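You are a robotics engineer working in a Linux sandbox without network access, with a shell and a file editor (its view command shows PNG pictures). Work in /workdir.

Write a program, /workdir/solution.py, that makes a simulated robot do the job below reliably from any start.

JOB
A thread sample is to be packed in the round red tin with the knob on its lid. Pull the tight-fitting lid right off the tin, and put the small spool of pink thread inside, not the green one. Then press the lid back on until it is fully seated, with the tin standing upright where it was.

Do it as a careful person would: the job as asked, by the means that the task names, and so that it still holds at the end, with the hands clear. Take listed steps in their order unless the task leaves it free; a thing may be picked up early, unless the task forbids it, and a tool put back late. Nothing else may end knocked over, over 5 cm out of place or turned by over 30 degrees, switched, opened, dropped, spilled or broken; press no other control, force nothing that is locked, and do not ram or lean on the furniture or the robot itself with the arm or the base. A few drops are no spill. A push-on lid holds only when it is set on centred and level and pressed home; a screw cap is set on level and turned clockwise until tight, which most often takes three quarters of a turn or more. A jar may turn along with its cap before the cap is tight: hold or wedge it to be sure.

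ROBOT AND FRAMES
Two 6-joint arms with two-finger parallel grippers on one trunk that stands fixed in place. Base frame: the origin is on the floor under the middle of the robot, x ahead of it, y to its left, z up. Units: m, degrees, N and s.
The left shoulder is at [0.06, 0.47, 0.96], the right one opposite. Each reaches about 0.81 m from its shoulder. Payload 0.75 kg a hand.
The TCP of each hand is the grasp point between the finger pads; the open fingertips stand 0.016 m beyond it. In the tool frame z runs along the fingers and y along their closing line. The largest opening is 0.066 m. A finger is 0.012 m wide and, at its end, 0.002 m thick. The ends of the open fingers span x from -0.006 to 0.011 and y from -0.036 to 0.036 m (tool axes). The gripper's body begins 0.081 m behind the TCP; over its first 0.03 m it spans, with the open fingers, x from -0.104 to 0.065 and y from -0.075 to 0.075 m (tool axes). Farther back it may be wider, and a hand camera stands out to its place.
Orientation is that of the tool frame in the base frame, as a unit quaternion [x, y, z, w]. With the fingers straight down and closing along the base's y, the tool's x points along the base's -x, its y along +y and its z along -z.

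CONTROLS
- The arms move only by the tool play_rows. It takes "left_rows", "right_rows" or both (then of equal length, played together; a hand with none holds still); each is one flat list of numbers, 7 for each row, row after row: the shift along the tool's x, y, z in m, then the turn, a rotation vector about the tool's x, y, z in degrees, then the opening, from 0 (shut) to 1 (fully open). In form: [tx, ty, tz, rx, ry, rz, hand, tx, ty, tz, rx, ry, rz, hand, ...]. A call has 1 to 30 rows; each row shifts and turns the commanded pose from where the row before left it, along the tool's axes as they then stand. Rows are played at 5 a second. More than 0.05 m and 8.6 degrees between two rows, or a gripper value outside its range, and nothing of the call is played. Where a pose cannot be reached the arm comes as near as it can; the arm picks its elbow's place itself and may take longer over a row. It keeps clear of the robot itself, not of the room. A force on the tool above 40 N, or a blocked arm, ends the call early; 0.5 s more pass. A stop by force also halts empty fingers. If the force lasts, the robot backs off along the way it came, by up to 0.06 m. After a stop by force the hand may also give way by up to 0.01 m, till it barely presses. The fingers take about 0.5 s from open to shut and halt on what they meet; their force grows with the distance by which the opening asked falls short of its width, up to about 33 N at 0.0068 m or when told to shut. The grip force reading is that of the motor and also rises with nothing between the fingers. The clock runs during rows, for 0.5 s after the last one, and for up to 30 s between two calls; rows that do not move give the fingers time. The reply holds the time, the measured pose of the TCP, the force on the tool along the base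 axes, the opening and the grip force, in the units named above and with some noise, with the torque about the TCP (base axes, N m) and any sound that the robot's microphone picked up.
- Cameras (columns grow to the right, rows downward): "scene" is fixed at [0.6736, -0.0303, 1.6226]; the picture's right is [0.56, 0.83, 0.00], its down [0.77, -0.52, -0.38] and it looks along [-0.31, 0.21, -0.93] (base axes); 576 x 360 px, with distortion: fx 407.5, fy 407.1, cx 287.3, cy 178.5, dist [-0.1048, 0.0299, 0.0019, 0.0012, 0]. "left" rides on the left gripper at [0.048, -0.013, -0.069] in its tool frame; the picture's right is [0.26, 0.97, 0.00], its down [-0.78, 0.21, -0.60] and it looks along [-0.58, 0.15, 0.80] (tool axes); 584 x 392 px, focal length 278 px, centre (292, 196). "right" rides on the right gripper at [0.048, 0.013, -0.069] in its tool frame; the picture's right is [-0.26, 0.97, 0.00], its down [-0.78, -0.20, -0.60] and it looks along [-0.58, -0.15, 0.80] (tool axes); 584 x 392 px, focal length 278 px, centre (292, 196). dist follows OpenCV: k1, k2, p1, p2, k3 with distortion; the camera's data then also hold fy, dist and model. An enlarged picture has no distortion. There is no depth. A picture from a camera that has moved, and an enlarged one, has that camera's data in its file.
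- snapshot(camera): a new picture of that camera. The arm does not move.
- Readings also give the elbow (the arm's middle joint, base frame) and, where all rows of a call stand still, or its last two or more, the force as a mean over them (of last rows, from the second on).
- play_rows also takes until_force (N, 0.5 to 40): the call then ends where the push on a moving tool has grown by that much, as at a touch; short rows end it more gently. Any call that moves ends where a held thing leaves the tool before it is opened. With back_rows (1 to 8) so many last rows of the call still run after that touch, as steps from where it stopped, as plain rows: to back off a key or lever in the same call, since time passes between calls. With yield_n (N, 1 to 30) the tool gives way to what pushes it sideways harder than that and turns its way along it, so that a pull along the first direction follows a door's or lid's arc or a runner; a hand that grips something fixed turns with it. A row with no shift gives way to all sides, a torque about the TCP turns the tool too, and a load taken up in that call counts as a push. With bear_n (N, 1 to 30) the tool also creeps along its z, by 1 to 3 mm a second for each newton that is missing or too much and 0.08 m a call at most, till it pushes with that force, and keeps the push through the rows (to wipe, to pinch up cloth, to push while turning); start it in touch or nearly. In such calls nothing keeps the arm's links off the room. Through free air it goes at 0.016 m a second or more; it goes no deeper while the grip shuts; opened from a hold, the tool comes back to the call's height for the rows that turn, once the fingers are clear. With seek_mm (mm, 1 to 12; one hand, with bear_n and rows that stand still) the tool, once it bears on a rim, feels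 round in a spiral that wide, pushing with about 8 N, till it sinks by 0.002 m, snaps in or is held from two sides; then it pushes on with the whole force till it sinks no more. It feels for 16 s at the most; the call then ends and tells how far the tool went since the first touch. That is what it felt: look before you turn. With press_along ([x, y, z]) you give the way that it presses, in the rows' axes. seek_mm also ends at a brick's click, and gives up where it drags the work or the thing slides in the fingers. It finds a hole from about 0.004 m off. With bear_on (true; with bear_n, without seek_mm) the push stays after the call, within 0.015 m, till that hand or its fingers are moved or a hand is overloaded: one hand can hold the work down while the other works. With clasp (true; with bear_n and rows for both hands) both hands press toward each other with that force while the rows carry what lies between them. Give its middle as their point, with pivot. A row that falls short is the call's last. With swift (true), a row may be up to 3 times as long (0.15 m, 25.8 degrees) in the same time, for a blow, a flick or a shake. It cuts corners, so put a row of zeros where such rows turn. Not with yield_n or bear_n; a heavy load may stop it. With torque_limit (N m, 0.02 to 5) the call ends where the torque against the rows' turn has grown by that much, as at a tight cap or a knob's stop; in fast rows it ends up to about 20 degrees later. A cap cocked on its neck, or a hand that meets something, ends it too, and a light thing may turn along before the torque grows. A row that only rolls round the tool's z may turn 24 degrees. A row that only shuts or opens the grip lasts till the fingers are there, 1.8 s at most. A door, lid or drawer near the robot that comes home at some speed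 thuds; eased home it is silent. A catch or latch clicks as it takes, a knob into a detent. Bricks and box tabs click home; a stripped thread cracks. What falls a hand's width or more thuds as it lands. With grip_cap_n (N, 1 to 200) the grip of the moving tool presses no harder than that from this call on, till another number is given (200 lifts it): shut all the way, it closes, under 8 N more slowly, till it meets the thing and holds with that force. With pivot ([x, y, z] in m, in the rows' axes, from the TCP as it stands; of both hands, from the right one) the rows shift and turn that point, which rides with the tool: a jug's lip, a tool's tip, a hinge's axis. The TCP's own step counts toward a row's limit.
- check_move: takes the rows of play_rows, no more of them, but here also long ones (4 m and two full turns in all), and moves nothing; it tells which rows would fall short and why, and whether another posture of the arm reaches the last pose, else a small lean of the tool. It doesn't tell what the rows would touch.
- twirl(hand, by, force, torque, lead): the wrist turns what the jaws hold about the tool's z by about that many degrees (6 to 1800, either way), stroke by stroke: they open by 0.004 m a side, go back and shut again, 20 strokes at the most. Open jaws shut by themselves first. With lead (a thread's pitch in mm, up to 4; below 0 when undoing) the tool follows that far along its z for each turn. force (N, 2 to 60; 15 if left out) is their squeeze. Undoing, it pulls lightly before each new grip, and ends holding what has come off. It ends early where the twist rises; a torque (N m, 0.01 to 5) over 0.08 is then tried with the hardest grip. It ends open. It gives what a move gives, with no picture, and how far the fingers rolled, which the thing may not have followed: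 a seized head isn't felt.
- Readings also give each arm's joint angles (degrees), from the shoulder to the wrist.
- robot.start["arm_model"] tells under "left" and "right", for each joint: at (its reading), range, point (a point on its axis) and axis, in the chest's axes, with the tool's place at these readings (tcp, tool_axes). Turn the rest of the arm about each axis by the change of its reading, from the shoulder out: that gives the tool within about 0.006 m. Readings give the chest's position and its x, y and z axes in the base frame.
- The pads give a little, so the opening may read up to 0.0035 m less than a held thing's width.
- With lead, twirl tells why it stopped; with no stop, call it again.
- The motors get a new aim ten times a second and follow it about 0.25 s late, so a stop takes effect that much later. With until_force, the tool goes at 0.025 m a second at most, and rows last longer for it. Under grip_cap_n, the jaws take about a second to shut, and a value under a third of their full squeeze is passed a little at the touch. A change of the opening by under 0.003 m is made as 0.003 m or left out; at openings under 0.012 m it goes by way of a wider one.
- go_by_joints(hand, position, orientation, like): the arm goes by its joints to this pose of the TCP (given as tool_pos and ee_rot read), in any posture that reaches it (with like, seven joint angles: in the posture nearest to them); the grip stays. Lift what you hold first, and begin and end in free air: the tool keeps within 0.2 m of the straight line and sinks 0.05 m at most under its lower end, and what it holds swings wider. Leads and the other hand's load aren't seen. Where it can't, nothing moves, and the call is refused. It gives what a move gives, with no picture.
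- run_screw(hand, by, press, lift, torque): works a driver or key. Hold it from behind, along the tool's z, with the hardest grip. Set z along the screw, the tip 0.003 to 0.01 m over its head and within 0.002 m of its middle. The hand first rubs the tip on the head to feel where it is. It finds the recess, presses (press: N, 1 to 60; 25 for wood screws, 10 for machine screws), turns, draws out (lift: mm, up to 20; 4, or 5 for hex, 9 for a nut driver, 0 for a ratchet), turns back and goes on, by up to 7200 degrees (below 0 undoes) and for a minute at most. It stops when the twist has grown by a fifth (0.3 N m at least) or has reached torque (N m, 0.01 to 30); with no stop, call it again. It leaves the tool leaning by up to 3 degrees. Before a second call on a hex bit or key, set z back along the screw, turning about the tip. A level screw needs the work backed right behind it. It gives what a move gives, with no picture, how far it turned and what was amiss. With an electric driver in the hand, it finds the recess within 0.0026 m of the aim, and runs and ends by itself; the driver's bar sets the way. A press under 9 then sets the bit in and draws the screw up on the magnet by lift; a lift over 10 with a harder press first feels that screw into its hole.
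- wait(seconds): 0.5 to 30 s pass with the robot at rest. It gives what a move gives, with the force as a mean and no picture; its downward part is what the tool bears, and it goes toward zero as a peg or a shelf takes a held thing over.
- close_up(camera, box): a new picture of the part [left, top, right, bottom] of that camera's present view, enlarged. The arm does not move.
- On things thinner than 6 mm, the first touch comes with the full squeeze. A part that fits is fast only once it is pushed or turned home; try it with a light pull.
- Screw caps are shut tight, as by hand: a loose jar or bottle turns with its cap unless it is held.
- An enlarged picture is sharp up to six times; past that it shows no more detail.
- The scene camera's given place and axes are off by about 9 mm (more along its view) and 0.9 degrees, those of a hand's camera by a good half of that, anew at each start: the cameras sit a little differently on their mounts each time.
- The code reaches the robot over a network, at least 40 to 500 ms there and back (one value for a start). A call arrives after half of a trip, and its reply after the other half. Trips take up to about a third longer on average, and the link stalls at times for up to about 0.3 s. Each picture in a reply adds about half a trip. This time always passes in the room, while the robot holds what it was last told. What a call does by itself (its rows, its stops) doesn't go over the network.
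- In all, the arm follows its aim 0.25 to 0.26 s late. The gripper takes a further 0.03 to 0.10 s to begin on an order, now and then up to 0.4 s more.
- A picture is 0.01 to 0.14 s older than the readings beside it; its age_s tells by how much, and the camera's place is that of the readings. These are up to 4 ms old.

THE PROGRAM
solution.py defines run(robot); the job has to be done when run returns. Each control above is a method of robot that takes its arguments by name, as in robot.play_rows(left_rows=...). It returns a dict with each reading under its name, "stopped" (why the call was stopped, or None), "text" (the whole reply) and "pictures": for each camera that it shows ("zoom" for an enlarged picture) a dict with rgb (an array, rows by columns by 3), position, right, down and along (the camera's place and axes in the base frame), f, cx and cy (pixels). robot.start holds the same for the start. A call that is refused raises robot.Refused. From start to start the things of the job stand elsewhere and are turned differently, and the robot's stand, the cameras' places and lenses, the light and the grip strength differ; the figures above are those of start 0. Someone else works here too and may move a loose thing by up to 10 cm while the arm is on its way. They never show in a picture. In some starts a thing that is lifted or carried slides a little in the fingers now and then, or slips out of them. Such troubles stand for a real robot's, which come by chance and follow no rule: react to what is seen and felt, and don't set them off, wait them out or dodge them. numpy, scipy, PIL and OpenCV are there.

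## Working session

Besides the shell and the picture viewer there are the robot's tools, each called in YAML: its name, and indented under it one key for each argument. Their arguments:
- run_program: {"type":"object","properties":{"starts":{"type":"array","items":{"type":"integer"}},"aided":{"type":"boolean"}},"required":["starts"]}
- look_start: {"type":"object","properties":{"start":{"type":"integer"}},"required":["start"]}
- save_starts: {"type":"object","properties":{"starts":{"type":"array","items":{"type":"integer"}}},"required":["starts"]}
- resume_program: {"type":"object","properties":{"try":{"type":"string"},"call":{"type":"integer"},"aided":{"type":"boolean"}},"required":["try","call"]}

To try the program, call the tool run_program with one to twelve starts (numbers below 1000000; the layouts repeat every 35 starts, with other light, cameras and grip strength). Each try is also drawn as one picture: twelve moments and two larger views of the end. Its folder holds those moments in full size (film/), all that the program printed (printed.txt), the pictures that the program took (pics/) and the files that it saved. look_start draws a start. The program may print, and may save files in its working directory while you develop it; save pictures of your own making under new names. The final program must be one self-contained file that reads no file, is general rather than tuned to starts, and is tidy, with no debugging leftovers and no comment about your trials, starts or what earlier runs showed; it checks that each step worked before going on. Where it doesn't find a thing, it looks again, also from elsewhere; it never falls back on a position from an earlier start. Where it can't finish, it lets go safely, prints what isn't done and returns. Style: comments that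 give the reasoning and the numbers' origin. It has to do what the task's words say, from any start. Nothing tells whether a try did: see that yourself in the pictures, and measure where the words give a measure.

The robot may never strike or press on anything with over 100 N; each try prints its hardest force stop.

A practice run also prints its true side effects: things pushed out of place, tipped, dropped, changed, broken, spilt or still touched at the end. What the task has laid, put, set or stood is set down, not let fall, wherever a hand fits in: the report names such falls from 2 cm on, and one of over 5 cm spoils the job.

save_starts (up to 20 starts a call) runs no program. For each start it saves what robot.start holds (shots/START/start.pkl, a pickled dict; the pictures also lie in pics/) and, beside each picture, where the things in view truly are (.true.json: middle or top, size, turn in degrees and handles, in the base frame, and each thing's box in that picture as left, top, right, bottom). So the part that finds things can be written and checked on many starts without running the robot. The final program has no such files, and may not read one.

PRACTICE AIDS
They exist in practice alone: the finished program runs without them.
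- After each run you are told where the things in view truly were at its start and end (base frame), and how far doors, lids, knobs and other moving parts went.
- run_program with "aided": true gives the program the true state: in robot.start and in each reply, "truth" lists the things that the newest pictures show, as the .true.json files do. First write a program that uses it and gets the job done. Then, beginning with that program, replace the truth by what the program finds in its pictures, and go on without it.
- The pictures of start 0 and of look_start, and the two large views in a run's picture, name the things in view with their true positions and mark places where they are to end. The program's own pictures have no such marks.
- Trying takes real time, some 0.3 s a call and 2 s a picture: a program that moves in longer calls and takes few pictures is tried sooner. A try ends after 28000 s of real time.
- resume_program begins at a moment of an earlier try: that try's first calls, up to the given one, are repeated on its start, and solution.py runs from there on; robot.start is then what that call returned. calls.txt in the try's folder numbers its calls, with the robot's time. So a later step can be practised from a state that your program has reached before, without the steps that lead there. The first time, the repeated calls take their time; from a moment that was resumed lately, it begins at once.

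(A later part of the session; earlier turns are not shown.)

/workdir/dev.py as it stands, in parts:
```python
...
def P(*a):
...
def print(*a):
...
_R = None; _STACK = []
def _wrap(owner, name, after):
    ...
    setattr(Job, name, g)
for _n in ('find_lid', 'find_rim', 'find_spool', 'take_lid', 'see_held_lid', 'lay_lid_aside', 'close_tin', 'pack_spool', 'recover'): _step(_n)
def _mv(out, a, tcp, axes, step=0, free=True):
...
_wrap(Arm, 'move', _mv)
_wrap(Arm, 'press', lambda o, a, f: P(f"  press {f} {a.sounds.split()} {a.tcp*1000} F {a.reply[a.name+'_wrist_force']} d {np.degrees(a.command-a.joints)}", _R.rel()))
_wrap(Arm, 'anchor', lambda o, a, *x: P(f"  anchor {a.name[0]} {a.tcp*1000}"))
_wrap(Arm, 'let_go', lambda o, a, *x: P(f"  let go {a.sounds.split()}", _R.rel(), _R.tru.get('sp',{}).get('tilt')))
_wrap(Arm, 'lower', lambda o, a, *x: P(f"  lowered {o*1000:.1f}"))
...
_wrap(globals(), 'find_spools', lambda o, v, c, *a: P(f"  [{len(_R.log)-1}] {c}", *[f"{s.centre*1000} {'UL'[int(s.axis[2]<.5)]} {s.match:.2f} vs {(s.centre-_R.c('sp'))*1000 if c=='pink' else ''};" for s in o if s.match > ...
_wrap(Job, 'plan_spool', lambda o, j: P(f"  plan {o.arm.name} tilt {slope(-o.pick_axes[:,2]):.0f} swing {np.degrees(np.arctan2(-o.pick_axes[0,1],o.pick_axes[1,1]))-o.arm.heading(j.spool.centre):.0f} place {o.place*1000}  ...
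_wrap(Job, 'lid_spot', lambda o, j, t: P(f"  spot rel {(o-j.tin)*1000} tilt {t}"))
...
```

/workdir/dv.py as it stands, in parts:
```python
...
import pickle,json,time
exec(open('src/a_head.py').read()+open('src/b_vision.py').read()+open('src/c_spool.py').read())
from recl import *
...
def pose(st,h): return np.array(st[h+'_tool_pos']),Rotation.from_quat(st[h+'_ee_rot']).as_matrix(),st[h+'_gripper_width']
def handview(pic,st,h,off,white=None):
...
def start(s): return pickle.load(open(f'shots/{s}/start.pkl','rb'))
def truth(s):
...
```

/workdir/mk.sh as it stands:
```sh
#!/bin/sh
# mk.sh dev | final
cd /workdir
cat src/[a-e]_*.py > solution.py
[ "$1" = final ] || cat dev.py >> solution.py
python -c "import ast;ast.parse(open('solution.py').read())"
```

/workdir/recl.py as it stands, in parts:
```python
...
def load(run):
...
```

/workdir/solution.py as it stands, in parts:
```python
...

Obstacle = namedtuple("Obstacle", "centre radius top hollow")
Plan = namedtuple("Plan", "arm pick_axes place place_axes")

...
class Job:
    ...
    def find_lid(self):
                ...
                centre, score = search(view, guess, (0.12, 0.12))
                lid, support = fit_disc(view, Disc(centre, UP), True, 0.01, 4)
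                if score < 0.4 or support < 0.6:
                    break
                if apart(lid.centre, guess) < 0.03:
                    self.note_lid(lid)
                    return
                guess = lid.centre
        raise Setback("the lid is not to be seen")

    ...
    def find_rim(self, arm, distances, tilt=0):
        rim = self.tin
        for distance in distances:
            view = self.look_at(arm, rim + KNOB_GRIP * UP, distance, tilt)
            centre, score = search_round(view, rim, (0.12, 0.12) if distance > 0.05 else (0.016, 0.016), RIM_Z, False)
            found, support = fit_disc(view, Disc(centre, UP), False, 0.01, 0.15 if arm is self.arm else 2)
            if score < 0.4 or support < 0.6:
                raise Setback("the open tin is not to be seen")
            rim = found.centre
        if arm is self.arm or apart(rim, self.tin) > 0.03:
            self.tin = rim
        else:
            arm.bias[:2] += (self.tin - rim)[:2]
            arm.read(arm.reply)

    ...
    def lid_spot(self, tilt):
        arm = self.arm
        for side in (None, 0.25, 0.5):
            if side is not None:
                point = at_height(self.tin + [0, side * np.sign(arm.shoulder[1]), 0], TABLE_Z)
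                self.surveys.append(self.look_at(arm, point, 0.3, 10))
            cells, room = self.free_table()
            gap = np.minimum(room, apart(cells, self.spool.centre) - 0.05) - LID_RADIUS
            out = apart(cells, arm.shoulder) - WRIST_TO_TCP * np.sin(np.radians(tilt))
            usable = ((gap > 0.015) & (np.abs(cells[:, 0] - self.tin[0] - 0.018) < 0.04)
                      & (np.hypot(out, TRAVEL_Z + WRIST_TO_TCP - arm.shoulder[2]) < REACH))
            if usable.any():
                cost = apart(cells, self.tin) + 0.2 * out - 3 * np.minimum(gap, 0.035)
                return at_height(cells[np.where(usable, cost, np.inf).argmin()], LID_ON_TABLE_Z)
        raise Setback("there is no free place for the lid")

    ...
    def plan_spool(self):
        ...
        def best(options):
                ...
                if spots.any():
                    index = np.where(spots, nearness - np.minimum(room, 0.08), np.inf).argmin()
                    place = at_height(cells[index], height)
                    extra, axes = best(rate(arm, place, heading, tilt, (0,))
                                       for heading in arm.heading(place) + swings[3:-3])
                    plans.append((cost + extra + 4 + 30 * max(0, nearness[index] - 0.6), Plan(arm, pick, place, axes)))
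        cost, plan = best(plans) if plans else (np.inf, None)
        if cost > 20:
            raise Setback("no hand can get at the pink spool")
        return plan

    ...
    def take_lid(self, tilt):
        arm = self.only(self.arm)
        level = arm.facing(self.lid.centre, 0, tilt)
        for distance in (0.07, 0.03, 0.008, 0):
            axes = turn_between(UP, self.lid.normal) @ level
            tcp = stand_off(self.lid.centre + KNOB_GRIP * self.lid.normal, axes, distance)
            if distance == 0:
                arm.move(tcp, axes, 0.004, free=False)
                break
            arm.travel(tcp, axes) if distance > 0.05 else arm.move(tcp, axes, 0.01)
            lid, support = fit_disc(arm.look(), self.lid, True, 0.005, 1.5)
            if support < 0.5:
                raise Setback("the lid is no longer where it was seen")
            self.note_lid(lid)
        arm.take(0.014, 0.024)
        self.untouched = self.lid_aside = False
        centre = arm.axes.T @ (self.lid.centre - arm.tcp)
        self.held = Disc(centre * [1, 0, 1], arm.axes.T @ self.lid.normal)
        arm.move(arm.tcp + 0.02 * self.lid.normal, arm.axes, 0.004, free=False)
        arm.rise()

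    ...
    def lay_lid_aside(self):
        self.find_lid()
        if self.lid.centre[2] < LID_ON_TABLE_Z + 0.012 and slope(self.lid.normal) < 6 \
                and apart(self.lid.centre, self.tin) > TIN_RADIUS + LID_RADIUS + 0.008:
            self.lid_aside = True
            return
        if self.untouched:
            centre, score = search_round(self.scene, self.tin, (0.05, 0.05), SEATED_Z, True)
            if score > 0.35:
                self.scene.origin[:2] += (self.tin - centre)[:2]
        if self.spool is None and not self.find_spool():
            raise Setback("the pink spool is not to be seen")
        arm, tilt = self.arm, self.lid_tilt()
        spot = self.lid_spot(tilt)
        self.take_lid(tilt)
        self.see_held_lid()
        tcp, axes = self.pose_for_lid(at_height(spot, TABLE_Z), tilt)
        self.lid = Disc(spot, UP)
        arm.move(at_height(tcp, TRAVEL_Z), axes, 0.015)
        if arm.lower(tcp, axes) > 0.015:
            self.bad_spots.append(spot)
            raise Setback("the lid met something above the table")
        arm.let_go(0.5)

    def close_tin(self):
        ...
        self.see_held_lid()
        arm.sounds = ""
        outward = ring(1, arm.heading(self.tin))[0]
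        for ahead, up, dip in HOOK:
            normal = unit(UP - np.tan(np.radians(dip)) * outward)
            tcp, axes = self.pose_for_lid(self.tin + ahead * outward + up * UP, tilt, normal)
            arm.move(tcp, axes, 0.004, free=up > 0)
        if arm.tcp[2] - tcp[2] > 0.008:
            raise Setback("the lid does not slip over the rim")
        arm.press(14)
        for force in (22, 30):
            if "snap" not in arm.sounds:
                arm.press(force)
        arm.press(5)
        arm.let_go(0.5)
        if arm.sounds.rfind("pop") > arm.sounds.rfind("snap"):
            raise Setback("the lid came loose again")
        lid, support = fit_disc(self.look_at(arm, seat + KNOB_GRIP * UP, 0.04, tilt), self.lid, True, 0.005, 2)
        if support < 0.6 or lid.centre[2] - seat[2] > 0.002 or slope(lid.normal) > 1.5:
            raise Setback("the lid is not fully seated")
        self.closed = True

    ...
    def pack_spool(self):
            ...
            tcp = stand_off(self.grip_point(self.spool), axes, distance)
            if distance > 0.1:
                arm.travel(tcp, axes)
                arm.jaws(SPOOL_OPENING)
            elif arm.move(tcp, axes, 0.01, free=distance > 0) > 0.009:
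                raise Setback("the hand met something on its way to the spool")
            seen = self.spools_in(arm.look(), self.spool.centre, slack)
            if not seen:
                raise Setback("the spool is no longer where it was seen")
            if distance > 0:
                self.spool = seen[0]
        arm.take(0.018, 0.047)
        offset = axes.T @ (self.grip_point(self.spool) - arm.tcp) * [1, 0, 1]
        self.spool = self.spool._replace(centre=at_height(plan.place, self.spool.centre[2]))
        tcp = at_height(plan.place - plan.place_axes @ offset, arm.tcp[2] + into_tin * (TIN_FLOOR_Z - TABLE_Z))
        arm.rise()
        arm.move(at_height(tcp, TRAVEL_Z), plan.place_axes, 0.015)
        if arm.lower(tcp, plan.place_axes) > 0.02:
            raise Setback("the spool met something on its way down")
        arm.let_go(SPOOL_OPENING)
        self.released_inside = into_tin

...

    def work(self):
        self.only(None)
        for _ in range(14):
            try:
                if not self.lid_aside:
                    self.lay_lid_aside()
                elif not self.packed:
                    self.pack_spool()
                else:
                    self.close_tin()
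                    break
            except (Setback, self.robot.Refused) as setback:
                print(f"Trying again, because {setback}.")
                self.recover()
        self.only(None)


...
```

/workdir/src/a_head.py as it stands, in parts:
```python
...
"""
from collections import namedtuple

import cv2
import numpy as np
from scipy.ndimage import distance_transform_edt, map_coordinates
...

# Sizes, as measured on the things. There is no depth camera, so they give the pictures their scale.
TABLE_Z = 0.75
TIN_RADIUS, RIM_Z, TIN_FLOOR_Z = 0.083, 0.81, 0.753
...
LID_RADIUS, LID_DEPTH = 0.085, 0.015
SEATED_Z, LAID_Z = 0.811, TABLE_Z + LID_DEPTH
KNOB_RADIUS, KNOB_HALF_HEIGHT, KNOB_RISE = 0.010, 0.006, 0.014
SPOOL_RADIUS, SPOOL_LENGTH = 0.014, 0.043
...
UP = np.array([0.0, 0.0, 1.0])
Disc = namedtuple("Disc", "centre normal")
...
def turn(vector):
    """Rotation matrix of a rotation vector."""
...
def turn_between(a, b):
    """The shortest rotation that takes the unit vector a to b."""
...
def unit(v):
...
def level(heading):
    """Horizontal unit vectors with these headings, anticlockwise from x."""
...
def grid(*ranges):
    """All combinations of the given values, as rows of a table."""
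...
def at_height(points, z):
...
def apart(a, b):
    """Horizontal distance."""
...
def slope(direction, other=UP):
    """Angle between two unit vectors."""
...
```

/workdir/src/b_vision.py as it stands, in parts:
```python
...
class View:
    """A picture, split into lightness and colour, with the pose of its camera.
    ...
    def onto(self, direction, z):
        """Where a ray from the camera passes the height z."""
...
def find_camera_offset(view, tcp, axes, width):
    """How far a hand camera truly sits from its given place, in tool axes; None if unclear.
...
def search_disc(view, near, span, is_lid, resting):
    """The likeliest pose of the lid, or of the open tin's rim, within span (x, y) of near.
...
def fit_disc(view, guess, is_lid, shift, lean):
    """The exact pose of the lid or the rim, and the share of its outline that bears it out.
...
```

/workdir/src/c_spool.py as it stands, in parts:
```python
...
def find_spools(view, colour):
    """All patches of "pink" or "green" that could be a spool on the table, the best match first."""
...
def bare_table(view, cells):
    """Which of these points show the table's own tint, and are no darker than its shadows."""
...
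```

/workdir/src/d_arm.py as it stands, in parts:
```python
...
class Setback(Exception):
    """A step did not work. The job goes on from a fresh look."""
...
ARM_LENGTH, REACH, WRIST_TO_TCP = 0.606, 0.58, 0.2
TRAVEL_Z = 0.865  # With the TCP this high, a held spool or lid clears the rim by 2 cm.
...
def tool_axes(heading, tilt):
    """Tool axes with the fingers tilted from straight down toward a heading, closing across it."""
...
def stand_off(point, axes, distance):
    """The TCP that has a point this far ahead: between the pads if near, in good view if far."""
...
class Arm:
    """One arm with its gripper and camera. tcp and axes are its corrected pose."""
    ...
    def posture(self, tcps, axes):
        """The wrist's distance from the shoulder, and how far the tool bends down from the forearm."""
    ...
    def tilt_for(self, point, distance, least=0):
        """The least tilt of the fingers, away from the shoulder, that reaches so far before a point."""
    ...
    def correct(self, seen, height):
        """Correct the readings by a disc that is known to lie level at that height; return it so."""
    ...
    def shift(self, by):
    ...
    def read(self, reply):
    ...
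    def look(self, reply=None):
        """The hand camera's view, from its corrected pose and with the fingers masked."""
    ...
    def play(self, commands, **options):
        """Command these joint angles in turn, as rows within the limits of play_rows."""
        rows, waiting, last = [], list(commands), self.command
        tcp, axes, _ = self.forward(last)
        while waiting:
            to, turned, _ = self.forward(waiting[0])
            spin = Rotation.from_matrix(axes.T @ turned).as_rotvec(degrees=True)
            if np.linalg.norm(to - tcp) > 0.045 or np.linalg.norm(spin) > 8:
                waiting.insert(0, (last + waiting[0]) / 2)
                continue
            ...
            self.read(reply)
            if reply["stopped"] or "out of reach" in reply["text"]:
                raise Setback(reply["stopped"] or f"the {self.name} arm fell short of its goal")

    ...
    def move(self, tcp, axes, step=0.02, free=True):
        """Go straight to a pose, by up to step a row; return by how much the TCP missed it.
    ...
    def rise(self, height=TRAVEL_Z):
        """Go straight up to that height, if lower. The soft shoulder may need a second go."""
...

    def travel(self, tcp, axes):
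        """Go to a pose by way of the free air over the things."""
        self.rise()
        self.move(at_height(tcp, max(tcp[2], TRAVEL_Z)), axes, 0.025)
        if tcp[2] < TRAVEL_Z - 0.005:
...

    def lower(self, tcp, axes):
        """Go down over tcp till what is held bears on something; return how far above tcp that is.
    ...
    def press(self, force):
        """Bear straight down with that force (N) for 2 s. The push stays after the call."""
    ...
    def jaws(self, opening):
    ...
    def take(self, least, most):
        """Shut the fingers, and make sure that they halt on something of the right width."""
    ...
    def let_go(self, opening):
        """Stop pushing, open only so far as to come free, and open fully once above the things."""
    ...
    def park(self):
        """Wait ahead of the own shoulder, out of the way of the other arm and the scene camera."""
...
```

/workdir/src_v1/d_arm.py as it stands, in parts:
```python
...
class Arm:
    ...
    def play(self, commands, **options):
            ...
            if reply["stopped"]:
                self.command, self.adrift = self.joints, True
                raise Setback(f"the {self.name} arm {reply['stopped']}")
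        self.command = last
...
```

```bash
cd /workdir && python - <<'E'
p='src/d_arm.py'; s=open(p).read()
a='''            if reply["stopped"] or "out of reach" in reply["text"]:
'''
assert a in s
s=s.replace(a,a+'''                self.command, self.adrift = self.joints, True
''')
open(p,'w').write(s)
E
cat > src/e_job.py <<'E'
# ---------------------------------------------------------------------------------------- Planning

KNOB_GRIP = 0.020  # The TCP's height over the lid: pads around the knob, fingertips 4 mm clear.
SPOOL_OPENING = 0.8  # 53 mm: ample around the spool, yet narrow enough inside the tin.

Obstacle = namedtuple("Obstacle", "centre radius top hollow")
Plan = namedtuple("Plan", "arm pick_axes place place_axes")


def hand_points():
    """Points on the tapering fingers, the gripper's body and its camera, in tool axes."""
    points, inner = [], 0.033 * SPOOL_OPENING
    for back in np.linspace(0, 0.097, 9):
        outer = min(inner + 0.003 + 0.43 * back, 0.075)
        across = [-outer, -inner, inner, outer]
        points.append(grid([-0.34 * back, 0.0095 + 0.3 * back], across, [0.016 - back]))
    points.append(grid(np.linspace(-0.104, 0.065, 9), np.linspace(-0.075, 0.075, 7), [-0.081]))
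    points.append(grid([0.036, 0.06], [-0.025, 0, 0.025], [-0.057, -0.07]))
    return np.vstack(points)


HAND = hand_points()


def clearance(tcps, axes, obstacles):
    """The least gap between the hand in these places and the upright cylinders or the table."""
    points = tcps[:, None] + HAND @ axes.T
    least = points[:, HAND[:, 2] < -0.03, 2].min() - TABLE_Z  # The fingertips may come close.
    for centre, radius, top, hollow in obstacles:
        beside = apart(points, centre) - radius
        beside = np.abs(beside) if hollow else np.maximum(beside, 0)
        least = min(least, np.hypot(beside, np.maximum(points[..., 2] - top, 0)).min())
    return least


def awkwardness(arm, point, axes, distances, obstacles):
    """The cost of coming at a point with these tool axes, through these distances before it.

    One unit is a swing of 60 degrees out of the arm's plane; a gap under 25 mm soon costs more.
    A wrist that is nearly straight is ruled out, as it cannot follow small moves.
    """
    tcps = np.array([stand_off(point, axes, distance) for distance in distances])
    tcps = np.vstack([tcps, at_height(tcps, np.maximum(tcps[:, 2], TRAVEL_Z))])
    stretch, bend = arm.posture(tcps, axes)
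    swing = slope(axes[:, 1], level(arm.heading(point) + 90))
    if stretch.max() > REACH + 0.015 or bend.min() < 10 or swing > 105:
        return np.inf
    gap = clearance(tcps, axes, obstacles)
    return (swing / 60 + 150 * max(0, 0.025 - gap) + 1000 * max(0, 0.008 - gap)
            + 300 * max(0, stretch.max() - REACH + 0.005))


def grip_point(spool):
    """High on a standing spool, to keep the hand out of the tin; tips just clear of the table else."""
    return spool.centre + (0.012 if spool.axis[2] > 0.5 else 0.005) * UP


def cheapest(options):
    return min(options, key=lambda option: option[0], default=(np.inf, None))


# ----------------------------------------------------------------------------------------- The job

LID_CARRY_Z = 0.89  # Clears the rim even if the lid swings by 30 degrees in the fingers.
# The lid has about 1 mm of play on the tin, less than the arm's error. So it goes on as by hand:
# its near side dips over the rim 10 mm short of the tin and is pushed against the wall, which
# centres the two; then it is levelled, lowered, and slides the tin back. A dip of 7 degrees uses
# most of the lid's depth. Rows: the mouth's place ahead of and above the rim's middle, and the dip.
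HOOKING = [(-0.010, 0.023, 7), (-0.010, -0.001, 7), (0.004, -0.003, 7),
           (0.007, -0.011, 0), (0.007, -0.016, 0), (-0.001, -0.016, 0)]


class Job:
    def __init__(self, robot):
        self.robot = robot
        self.arms = [Arm(robot, "left"), Arm(robot, "right")]
        self.arm = None  # The arm that handles the lid. Places are kept as this one sees them.
        self.tin = self.lid = self.spool = self.green = None
        self.held = None  # The lid's pose in the tool frame, while it is carried.
        self.scene, self.surveys = None, []
        self.bad_spots, self.tried_grips = [], []
        self.lid_untouched, self.lid_aside = True, False
        self.spool_untouched, self.left_over_tin = True, False
        self.packed = self.closed = False

    # Looking

    def only(self, arm):
        """Park every arm but this one."""
        for other in self.arms:
            if other is not arm:
                other.park()
        return arm

    def nearer_arm(self, point):
        return min(self.arms, key=lambda arm: apart(arm.shoulder, point))

    def in_tin(self, point, margin=0.008):
        return apart(point, self.tin) < TIN_RADIUS - margin

    def look_at(self, arm, point, distance, tilt=0):
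        axes = tool_axes(arm.heading(point), arm.tilt_for(point, distance, tilt))
        self.only(arm).travel(stand_off(point, axes, distance), axes)
        return arm.look()

    def survey(self, near):
        """Wide views from the hands, working outward along the table from a place."""
        for side in (0, -0.2, 0.2, -0.4, 0.4, -0.6, 0.6):
            point = at_height(near + [0, side, 0], TABLE_Z + 0.02)
            if abs(point[1]) < 0.7:
                self.surveys.append(self.look_at(self.nearer_arm(point), point, 0.3, 20))
                yield self.surveys[-1]

    def lid_resting(self, places):
        """How the lid would lie: seated at first; later on the tin, leaning against it, or flat."""
        if self.lid_untouched:
            return at_height(places, SEATED_Z), UP + 0 * places
        distance = apart(places, self.tin)
        kind = np.digitize(distance, [0.08, 0.16])
        # From the table up to the rim, the lid slopes by about 25 degrees.
        away = at_height(places - self.tin, 0) * (np.array([0, 0.47, 0])[kind] / (distance + 1e-9))[:, None]
        return at_height(places, np.array([0.818, 0.80, LAID_Z])[kind]), unit(UP + away)

    def lid_guesses(self):
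        """Where the lid was last, then where the scene camera and the hands' wide views show it."""
        if self.lid is not None:
            yield self.lid.centre
        self.only(None)
        self.scene = View(self.robot.snapshot(camera="scene")["pictures"]["scene"])
        middle = np.array([0.48, 0, 0])  # The middle of the strip of table that the arms reach.
        for view in chain([self.scene], self.survey(middle)):
            lid, score = search_disc(view, middle, (0.22, 0.7), True, self.lid_resting)
            if score > 0.3:
                yield lid.centre

    def find_lid(self):
        for guess in self.lid_guesses():
            if self.lid_untouched:
                self.arm = self.nearer_arm(guess)
            for _ in range(3):  # It is measured well only from the front, so follow it till it is.
                view = self.look_at(self.arm, guess, 0.12)
                rough, score = search_disc(view, guess, (0.12, 0.12), True, self.lid_resting)
                lid, support = fit_disc(view, rough, True, 0.01, 4)
                if score < 0.3 or support < 0.5:
                    break
                if apart(lid.centre, guess) < 0.03:
                    self.note_lid(lid)
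                    return
                guess = lid.centre
        raise Setback("the lid is not to be seen")

    def note_lid(self, lid):
        if self.lid_untouched:  # Level and at a known height, it shows the error of the readings.
            lid = self.arm.correct(lid, SEATED_Z)
            self.tin = at_height(lid.centre, RIM_Z)
        self.lid = lid

    def find_rim(self, arm, distances, tilt=0):
        """Measure the open tin from these distances; return how far off it was from where expected."""
        rim = self.tin
        for distance in distances:
            view = self.look_at(arm, rim + KNOB_GRIP * UP, distance, tilt)
            span = (0.12, 0.12) if distance > 0.05 else (0.016, 0.016)
            rough, score = search_disc(view, rim, span, False,
                                       lambda places: (at_height(places, RIM_Z), UP + 0 * places))
            found, support = fit_disc(view, rough, False, 0.01, 0.15 if arm is self.arm else 2)
            if score < 0.4 or support < 0.6:
                raise Setback("the open tin is not to be seen")
            rim = found.centre
        off = apart(rim, self.tin)
        if arm is self.arm or off > 0.03:
            self.tin = rim
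        else:  # The two arms may disagree by up to 3 cm; the other one adopts the lid arm's view.
            arm.shift(at_height(self.tin - rim, 0))
        return off

    def spools_in(self, view, near, within):
        """The pink spools that a view shows near a place. It notes the green one as well.

        The flowers printed on the papers match a spool by up to 0.6, so more is asked.
        """
        def possible(spool):
            if spool.match < 0.62 or abs(spool.centre[0] - self.tin[0]) > 0.25:
                return False
            if self.in_tin(spool.centre):
                return not self.spool_untouched
            # What shows through the tin's mouth and is not on its floor is a gleam on its wall.
            return not self.in_tin(view.onto(spool.centre - view.origin, RIM_Z), 0.025)

        for green in find_spools(view, "green"):
            if possible(green) and slope(unit(view.origin - green.centre)) < 60:
                self.green = green.centre
                break
        return [spool for spool in find_spools(view, "pink")
                if possible(spool) and apart(spool.centre, near) < within]

    def see_spool(self, arm, guess):
        """Look closely for the spool within 13 cm of a place: it may have been moved by 10 cm."""
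        for spool in self.spools_in(self.look_at(arm, guess, 0.16, 15), guess, 0.13):
            if spool.match > 0.72:
                self.spool = spool
                return True
        return False

    def spool_guesses(self):
        """Where the spool was last, then where wide views show it, then the tin."""
        if self.spool is not None:
            yield self.spool.centre
        side = self.tin[1] - 0.2 if self.spool is None else self.spool.centre[1]
        for view in self.survey(np.array([self.tin[0], side, 0])):
            yield from (spool.centre for spool in self.spools_in(view, self.tin, np.inf))
        yield at_height(self.tin, TABLE_Z + 0.02)

    def find_spool(self):
        return any(self.see_spool(self.arm if self.in_tin(guess) else self.nearer_arm(guess), guess)
                   for guess in self.spool_guesses())

    # Choosing places and grips

    def obstacles(self):
        things = [Obstacle(self.tin, TIN_RADIUS, RIM_Z, True)]
        if self.lid_aside:
            things.append(Obstacle(self.lid.centre, LID_RADIUS, LAID_Z + 0.003, False))
            things.append(Obstacle(self.lid.centre, KNOB_RADIUS, LAID_Z + KNOB_GRIP, False))
        if self.green is not None:
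            things.append(Obstacle(self.green, SPOOL_RADIUS + 0.005, TABLE_Z + SPOOL_LENGTH, False))
        return things

    def free_table(self):
        """Table cells of 5 mm, each with its distance from all that was not seen to be bare."""
        xs, ys = self.tin[0] + np.arange(-0.16, 0.25, 0.005), np.arange(-0.8, 0.8, 0.005)
        cells = grid(xs, ys, [TABLE_Z])
        bare = np.any([bare_table(view, cells) for view in [self.scene] + self.surveys], axis=0)
        bare = cv2.medianBlur(bare.reshape(len(xs), -1).astype(np.uint8), 3)
        room = 0.005 * distance_transform_edt(np.pad(bare, 1))[1:-1, 1:-1].ravel()
        for thing in self.obstacles():
            room = np.minimum(room, apart(cells, thing.centre) - thing.radius)
        for spot in self.bad_spots:
            room[apart(cells, spot) < 0.05] = 0
        return cells, room

    def lid_spot(self, tilt):
        """A free place for the lid near the tin, that leaves the fingers room at the spool."""
        arm = self.arm
        for side in (0, 0.25, 0.5):
            if side:  # Nothing so far: look further along the table on this arm's side.
                point = at_height(self.tin + [0, side * np.sign(arm.shoulder[1]), 0], TABLE_Z)
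                self.surveys.append(self.look_at(arm, point, 0.3, 10))
            cells, room = self.free_table()
            gap = np.minimum(room, apart(cells, self.spool.centre) - 0.05) - LID_RADIUS
            wrist = apart(cells, arm.shoulder) - WRIST_TO_TCP * np.sin(np.radians(tilt))
            # The lid stays in the tin's row: ahead is the edge, and the white paper behind looks bare.
            behind = cells[:, 0] - self.tin[0]
            usable = ((gap > 0.015) & (behind > -0.022) & (behind < 0.058)
                      & (np.hypot(wrist, LID_CARRY_Z + WRIST_TO_TCP - arm.shoulder[2]) < REACH))
            if usable.any():
                cost = apart(cells, self.tin) + 0.2 * wrist - 3 * np.minimum(gap, 0.035)
                return cells[np.where(usable, cost, np.inf).argmin()]
        raise Setback("there is no free place for the lid")

    def plan_spool(self):
        """Choose the arm, the grip and the place to put the spool: the tin, or a stop nearer to it.

        The tilt is the same at both ends, so that the spool is put down as it stood or lay.
        """
        spool, obstacles = self.spool, self.obstacles()
        standing = spool.axis[2] > 0.5
        rest_z = TABLE_Z + (SPOOL_LENGTH / 2 if standing else SPOOL_RADIUS)
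        grip = grip_point(spool._replace(centre=at_height(spool.centre, rest_z)))
        tried = [axes for place, axes in self.tried_grips if apart(place, grip) < 0.02]
        cells, room = self.free_table()
        to_go = apart(cells, self.arm.shoulder)
        stops = ((room > 0.05) & (cells[:, 0] > self.tin[0] - 0.06) & (apart(cells, grip) > 0.06)
                 & (to_go > 0.55) & (to_go < apart(grip, self.arm.shoulder) - 0.04))

        def picks(arm, tilt):
            if standing:
                headings = [(arm.heading(grip) + swing, 0) for swing in range(-90, 91, 15)]
            else:  # Around the thread rather than by the ends, which leave the fingers little room.
                along = np.degrees(np.arctan2(spool.axis[1], spool.axis[0]))
                headings = [(along + 90 * quarter, 2 * (quarter % 2)) for quarter in range(4)]
            for heading, extra in headings:
                axes = tool_axes(heading, tilt)
                # A grip that has failed here makes way for another; at 15 degrees the thread shows best.
                extra += 2 * sum(np.linalg.norm(axes - other) < 0.3 for other in tried)
                extra += abs(tilt - 15) / 20
                yield extra + awkwardness(arm, grip, axes, (0, 0.035, 0.07, 0.12), obstacles), axes

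        def puts(arm, tilt):
            # A tilted hand clears the rim better beyond the tin's middle. A stop costs 4 at the least.
            places = [(0, at_height(self.tin, grip[2] + TIN_FLOOR_Z - TABLE_Z), beyond)
                      for beyond in (0, 0.012, 0.024)]
            wrist = apart(cells, arm.shoulder) - WRIST_TO_TCP * np.sin(np.radians(tilt))
            merit = np.where(stops & (wrist < REACH - 0.025), np.minimum(room, 0.08) - to_go, -np.inf)
            if merit.max() > -np.inf:
                stop = merit.argmax()
                places.append((4 + 30 * max(0, to_go[stop] - 0.6), at_height(cells[stop], grip[2]), 0))
            for extra, middle, beyond in places:
                for heading in arm.heading(middle) + np.arange(-45, 46, 15):
                    place, axes = middle + beyond * level(heading), tool_axes(heading, tilt)
                    yield extra + awkwardness(arm, place, axes, (0,), obstacles), (place, axes)

        plans = []
        for arm in self.arms:
            for tilt in range(5, 56, 5):
                pick_cost, pick = cheapest(picks(arm, tilt))
                if pick_cost < np.inf:
                    put_cost, put = cheapest(puts(arm, tilt))
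                    plans.append((pick_cost + put_cost + 0.3 * (arm is not self.arm), Plan(arm, pick, *put)))
        cost, plan = cheapest(plans)
        if cost > 20:
            raise Setback("no hand can get at the pink spool")
        return plan

    # The lid

    def take_lid(self, tilt):
        """Grip the knob, looking anew on the way in, and pull the lid up along its own axis."""
        arm = self.only(self.arm)
        upright = tool_axes(arm.heading(self.lid.centre), arm.tilt_for(self.lid.centre, 0, tilt))

        def before_knob(distance):
            axes = turn_between(UP, self.lid.normal) @ upright
            return stand_off(self.lid.centre + KNOB_GRIP * self.lid.normal, axes, distance), axes

        arm.travel(*before_knob(0.07))
        for distance in (0.03, 0.008, 0):
            lid, support = fit_disc(arm.look(), self.lid, True, 0.005, 1.5)
            if support < 0.4:
                raise Setback("the lid is no longer where it was seen")
            self.note_lid(lid)
            arm.move(*before_knob(distance), 0.01, free=distance > 0)
        arm.take(0.014, 0.024)  # The knob is 20 mm wide, and the pads give a little.
        self.lid_untouched = self.lid_aside = False
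        # The fingers centre the knob along their closing line.
        centre = arm.axes.T @ (self.lid.centre - arm.tcp) * [1, 0, 1]
        self.held = Disc(centre, arm.axes.T @ self.lid.normal)
        arm.move(arm.tcp + 0.02 * self.lid.normal, arm.axes, 0.004, free=False)
        arm.rise(LID_CARRY_Z)

    def pose_for_lid(self, mouth, tilt, normal=UP):
        """The pose of the hand that puts the middle of the held lid's mouth at a place."""
        axes = tool_axes(self.arm.heading(mouth), tilt)
        axes = turn_between(axes @ self.held.normal, normal) @ axes
        return mouth + LID_DEPTH * normal - axes @ self.held.centre, axes

    def carry_lid(self, place, tilt):
        """Bring the lid over a place and measure how it now hangs: the knob can swivel in the pads."""
        arm = self.arm
        tcp, axes = self.pose_for_lid(place, tilt)
        arm.move(at_height(tcp, LID_CARRY_Z), axes, 0.015)
        view, fits = arm.look(), []
        knob = self.held.centre + KNOB_RISE * self.held.normal
        for swing in sorted(range(-30, 31, 5), key=abs):
            normal = turn(np.radians([0, swing, 0])) @ self.held.normal
            guess = Disc(arm.tcp + arm.axes @ (knob - KNOB_RISE * normal), arm.axes @ normal)
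            fits.append(fit_disc(view, guess, True, 0.002, 2))
            if fits[-1][1] > 0.8:
                break
        lid, support = max(fits, key=lambda fit: fit[1])
        if support > 0.5:
            self.held = Disc(arm.axes.T @ (lid.centre - arm.tcp), arm.axes.T @ lid.normal)

    def lay_lid_aside(self):
        """See whether the lid lies flat on the table clear of the tin; if not, put it there."""
        self.find_lid()
        if (self.lid.centre[2] < LAID_Z + 0.012 and slope(self.lid.normal) < 6
                and apart(self.lid.centre, self.tin) > TIN_RADIUS + LID_RADIUS + 0.008):
            self.lid_aside = True
            return
        if self.lid_untouched:  # The lid also ties the scene camera to the hand's view.
            seen, score = search_disc(self.scene, self.tin, (0.05, 0.05), True, self.lid_resting)
            if score > 0.3:
                self.scene.origin += at_height(self.tin - seen.centre, 0)
        if self.spool is None and not self.find_spool():
            raise Setback("the pink spool is not to be seen")
        arm, tilt = self.arm, self.arm.tilt_for(self.tin, 0)
        spot = self.lid_spot(tilt)
        self.take_lid(tilt)
        self.carry_lid(spot, tilt)
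        tcp, axes = self.pose_for_lid(spot, tilt)
        arm.move(at_height(tcp, TRAVEL_Z), axes, 0.01)
        if arm.lower(tcp, axes) > 0.015:
            self.bad_spots.append(spot)
            raise Setback("the lid met something above the table")
        self.lid = Disc(at_height(spot, LAID_Z), UP)
        arm.let_go(0.5)

    def close_tin(self):
        # The rim is measured with the hand nearly as it will hold the lid, so that errors cancel.
        arm, tilt = self.arm, self.arm.tilt_for(self.tin, 0)
        self.find_rim(arm, (0.1, 0.04), tilt)
        if not self.in_tin(self.spool.centre, 0):
            self.packed = self.left_over_tin = False
            raise Setback("the tin is not where the spool was left")
        self.find_lid()
        self.take_lid(tilt)
        self.carry_lid(self.tin, tilt)
        outward = level(arm.heading(self.tin))
        for ahead, up, dip in HOOKING:
            normal = unit(UP - np.tan(np.radians(dip)) * outward)
            tcp, axes = self.pose_for_lid(self.tin + ahead * outward + up * UP, tilt, normal)
            arm.move(tcp, axes, 0.004, free=up > 0)
        if arm.tcp[2] - tcp[2] > 0.008:  # Caught on the rim, it stands 10 mm or more too high.
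            raise Setback("the lid does not slip over the rim")
        self.lid, arm.taken_from = Disc(at_height(self.tin, SEATED_Z), UP), None
        self.press_home(tilt)

    def press_home(self, tilt):
        """Press ever harder till the lid snaps home, let go of it, and see that it sits low and level."""
        arm = self.arm
        for force in (14, 20, 26, 30):  # A push fit takes up to about 25 N.
            with suppress(Setback):  # Friction in the reading may trip the robot's limit of 40 N.
                arm.press(force)
            if arm.latched:
                break
        snapped = arm.latched
        arm.press(5)  # Ease off, but don't pull: the lightest lift would open the lid again.
        arm.let_go(0.5)
        if snapped and not arm.latched:
            raise Setback("the lid came loose again")
        view = self.look_at(arm, self.lid.centre + KNOB_GRIP * UP, 0.04, tilt)
        lid, support = fit_disc(view, self.lid, True, 0.005, 2)
        slack = 2 if snapped else 1  # The picture is good to about 1 mm and half a degree.
        if support < 0.5 or lid.centre[2] > SEATED_Z + 0.002 * slack or slope(lid.normal) > 1.3 * slack:
            raise Setback("the lid is not fully seated")
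        self.closed = True

    # The spool

    def take_spool(self, arm, axes):
        """Close in on the spool in stages; it has to stay where it was seen, within the slack."""
        self.tried_grips.append((self.spool.centre, axes))
        self.only(arm).travel(stand_off(grip_point(self.spool), axes, 0.12), axes)
        arm.jaws(SPOOL_OPENING)
        for slack, distance in ((0.03, 0.07), (0.015, 0.03), (0.012, 0), (0.008, None)):
            seen = self.spools_in(arm.look(), self.spool.centre, slack)
            if not seen:
                raise Setback("the spool is no longer where it was seen")
            if distance is not None:
                self.spool = seen[0]
                tcp = stand_off(grip_point(self.spool), axes, distance)
                if arm.move(tcp, axes, 0.01, free=distance > 0) > 0.012:
                    raise Setback("the hand fell short on its way to the spool")
        arm.take(0.018, 0.047)  # From the squeezed thread to the spool's length.
        self.spool_untouched = self.left_over_tin = False

    def pack_spool(self):
        """See whether the spool is in the tin; if not, carry it there, or a stage nearer."""
        found = self.find_spool()
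        if not found and not self.left_over_tin:
            raise Setback("the pink spool is not to be seen")
        # Left over the tin and nowhere on the table, it can only lie hidden behind the tin's wall.
        if not found or self.in_tin(self.spool.centre):
            self.packed = True
            return
        plan, unchecked = self.plan_spool(), list(self.arms)
        while self.in_tin(plan.place) and plan.arm in unchecked:
            # The arm that is to reach into the tin must have seen both it and the spool.
            unchecked.remove(plan.arm)
            if self.find_rim(plan.arm, (0.1,)) > 0.006:
                self.see_spool(plan.arm, self.spool.centre)
                plan = self.plan_spool()
        arm, axes = plan.arm, plan.place_axes
        self.take_spool(arm, plan.pick_axes)
        offset = plan.pick_axes.T @ (grip_point(self.spool) - arm.tcp) * [1, 0, 1]
        floor = TIN_FLOOR_Z if self.in_tin(plan.place) else TABLE_Z
        tcp = at_height(plan.place - axes @ offset, arm.tcp[2] + floor - TABLE_Z)
        arm.travel(at_height(tcp, TRAVEL_Z), axes, 0.015)
        if arm.lower(tcp, axes) > 0.02:
            self.bad_spots.append(plan.place)
            raise Setback("the spool met something on its way down")
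        self.note_left(plan.place)
        arm.let_go(SPOOL_OPENING)

    # The whole job

    def note_left(self, place):
        """What was carried has left the hand over this place, so the search for it begins there."""
        if self.lid_aside:
            self.spool = self.spool._replace(centre=at_height(place, TABLE_Z + SPOOL_LENGTH / 2))
            self.left_over_tin = self.in_tin(place, 0)
        else:
            self.lid = Disc(at_height(place, LAID_Z), UP)

    def empty_hands(self):
        """Put back what a hand still holds, and leave it open above the things."""
        for arm in self.arms:
            if arm.parked:
                continue
            arm.read(self.robot.wait(seconds=1.5))  # What has slipped out comes to rest meanwhile.
            arm.adrift = True
            if arm.taken_from is not None:
                if arm.width > 0.01:
                    tcp, axes = arm.taken_from
                    arm.rise(LID_CARRY_Z)
                    arm.move(at_height(tcp, LID_CARRY_Z), axes, 0.015)
                    for _ in range(3):  # Never let go high up on the word of a single touch.
                        if arm.lower(tcp, axes) < 0.015:
                            break
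                self.note_left(arm.tcp)
            arm.let_go(max(arm.opening, SPOOL_OPENING))

    def next_step(self):
        self.only(None) if self.arm is None else None
        if not self.lid_aside:
            self.lay_lid_aside()
        elif not self.packed:
            self.pack_spool()
        else:
            self.close_tin()

    def work(self):
        """Go step by step till the tin is closed or tries run out; then get both hands clear."""
        setbacks, upset = 0, False
        for step in range(MOST_STEPS + 3):  # The last three are kept for getting clear.
            try:
                if upset:
                    self.empty_hands()
                    upset = False
                if self.closed or setbacks >= MOST_SETBACKS or step >= MOST_STEPS:
                    self.only(None)
                    return True
                if not self.lid_aside:
                    self.lay_lid_aside()
                elif not self.packed:
                    self.pack_spool()
                else:
                    self.close_tin()
            except (Setback, self.robot.Refused) as setback:
                print(f"Setback: {setback}")
                setbacks, upset = setbacks + 1, True
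        return False


def run(robot):
    job = Job(robot)
    hands_clear = job.work()
    steps = (("the lid is not off the tin", not job.lid_untouched),
             ("the pink spool is not in the tin", job.packed),
             ("the lid is not pressed back on", job.closed),
             ("the hands are not clear", hands_clear))
    missing = [words for words, done in steps if not done]
    print("Not done: " + "; ".join(missing) + "." if missing else "Done: the pink spool is in the closed tin.")
E
python - <<'E'
def edit(p,*pairs):
    s=open(p).read()
    for a,b in pairs:
        assert s.count(a)==1,(s.count(a),a); s=s.replace(a,b)
    open(p,'w').write(s)
s=open('src/e_job.py').read()
a=s.index('    def next_step'); b=s.index('    def work')
open('src/e_job.py','w').write(s[:a]+s[b:])
edit('src/e_job.py',('''           (0.007, -0.011, 0), (0.007, -0.016, 0), (-0.001, -0.016, 0)]
''','''           (0.007, -0.011, 0), (0.007, -0.016, 0), (-0.001, -0.016, 0)]
MOST_STEPS, MOST_SETBACKS = 24, 8  # With no setback, the job takes five to seven steps.
'''))
edit('src/a_head.py',('from collections import namedtuple\n','from collections import namedtuple\nfrom contextlib import suppress\nfrom itertools import chain\n'))
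edit('src/d_arm.py',('def travel(self, tcp, axes):','def travel(self, tcp, axes, step=0.025):'),('TRAVEL_Z)), axes, 0.025)','TRAVEL_Z)), axes, step)'))
edit('dev.py',("'see_held_lid', 'lay_lid_aside', 'close_tin', 'pack_spool', 'recover')","'carry_lid', 'lay_lid_aside', 'close_tin', 'pack_spool', 'empty_hands', 'take_spool', 'press_home')"),
 ('press {f} {a.sounds.split()}','press {f} {a.latched}'),('let go {a.sounds.split()}','let go {a.latched}'),
 ("_wrap(Job, 'plan_spool'","_wrap(globals(), 'search_disc', lambda o, v, n, sp, is_lid, r: P(f\"  [{len(_R.log)-1}] search {o[0].centre*1000} t {slope(o[0].normal):.0f} score {o[1]:.2f}\"))\n_wrap(Job, 'plan_spool'"))
E
./mk.sh; cat > t1.py <<'E'
from dv import *
exec(open('src/d_arm.py').read()+open('src/e_job.py').read())
class J: lid_untouched=True
j=J(); rest=lambda p:Job.lid_resting(j,p)
out=[]
for s in range(35):
    st=start(s); tin,_=truth(s); v=View(st['pictures']['scene'])
    d,sc=search_disc(v,np.array([.48,0,0]),(.22,.7),True,rest); out.append(f"{s}:{sc:.2f} e{apart(d.centre,tin)*1000:.0f}")
print(' '.join(out))
off=pickle.load(open('off.pkl','rb'))
for run,n,idx in(('010_start18',18,(315,318,320,322,324,326,328,338)),('013_start8',8,(150,153,155,157,159,161,163))):
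    L=load(run); j.lid_untouched=False
    w={h:View(L[0]['rep']['pictures'][h]).white for h in('left','right')}
    o={h:find_camera_offset(View(L[0]['rep']['pictures'][h]),*pose(L[0]['state'],h)) for h in('left','right')}
    for i in idx:
        e=L[i]; j.tin=np.array(e['tru']['tri']['centre']); lid=np.array(e['tru']['lid']['centre'])
        for c,p in e['rep']['pictures'].items():
            v=View(p) if c=='scene' else handview(p,e['state'],c,o[c],w[c])
            t=time.time(); d,sc=search_disc(v,np.array([.48,0,0]),(.22,.7),True,rest); t=time.time()-t
            f,sup=fit_disc(v,d,True,.01,4)
            print(run,i,c,f'{sc:.2f}',(d.centre-lid)*1000,f'{sup:.2f}',(f.centre-lid)*1000,f'{slope(f.normal):.0f} {t:.1f}s')
E
python t1.py
```

```text
0:0.56 e26 1:0.60 e18 2:0.65 e9 3:0.75 e10 4:0.63 e8 5:0.73 e17 6:0.68 e9 7:0.74 e14 8:0.74 e17 9:0.60 e9 10:0.83 e16 11:0.85 e10 12:0.83 e11 13:0.92 e1 14:0.75 e13 15:0.82 e15 16:0.89 e6 17:0.65 e15 18:0.78 e4 19:0.48 e3 20:0.81 e21 21:0.72 e14 22:0.77 e8 23:0.79 e12 24:0.88 e9 25:0.81 e12 26:0.78 e5 27:0.70 e15 28:0.76 e28 29:0.88 e4 30:0.69 e13 31:0.78 e9 32:0.86 e9 33:0.64 e8 34:0.77 e28
010_start18 315 right 0.40 [54. 18. -2.] 0.53 [64.2 37.5 -2.5] 6 0.2s
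010_start18 318 scene 0.78 [-2.  0. -2.] 0.67 [-12.3  11.4  28.1] 11 0.2s
010_start18 320 right 0.53 [-2. -2. -2.] 0.66 [-0.5 -2.8 -3. ] 2 0.1s
010_start18 322 right 0.67 [ -6. -12.  -2.] 0.52 [-12.1  -0.2   3.1] 6 0.2s
010_start18 324 right 0.59 [-4. -2. -2.] 0.68 [-0.6 -2.5 -3. ] 2 0.1s
010_start18 326 right 0.69 [-10.  -6.  -2.] 0.66 [-8.6 -3.8  3.5] 18 0.2s
010_start18 328 right 0.58 [-2. -4. -2.] 0.68 [-0.7 -2.4 -3.1] 2 0.2s
010_start18 338 right 0.59 [-2. -2. -2.] 0.69 [-0.7 -2.6 -3.3] 2 0.1s
013_start8 150 right 0.26 [ 93. 240.  -2.] 0.32 [ 90.3 260.6   1.5] 9 0.1s
013_start8 153 scene 0.44 [123. 256.  -2.] 0.46 [120.2 260.   -9.3] 11 0.2s
013_start8 155 right 0.38 [ 63. 218.  -2.] 0.30 [ 57.  217.5  -0. ] 3 0.1s
013_start8 157 right 0.28 [111. 250.  -2.] 0.40 [101.7 257.8   3.4] 21 0.1s
013_start8 159 right 0.43 [ 75. 328.  -2.] 0.30 [ 84.8 328.8   4.1] 12 0.1s
013_start8 161 right 0.92 [13. -4. -2.] 0.85 [ 4.6  0.6 -0.2] 6 0.2s
013_start8 163 right 0.89 [-3. -4. -2.] 0.97 [ 0.4 -1.9 -2.7] 2 0.1s
```

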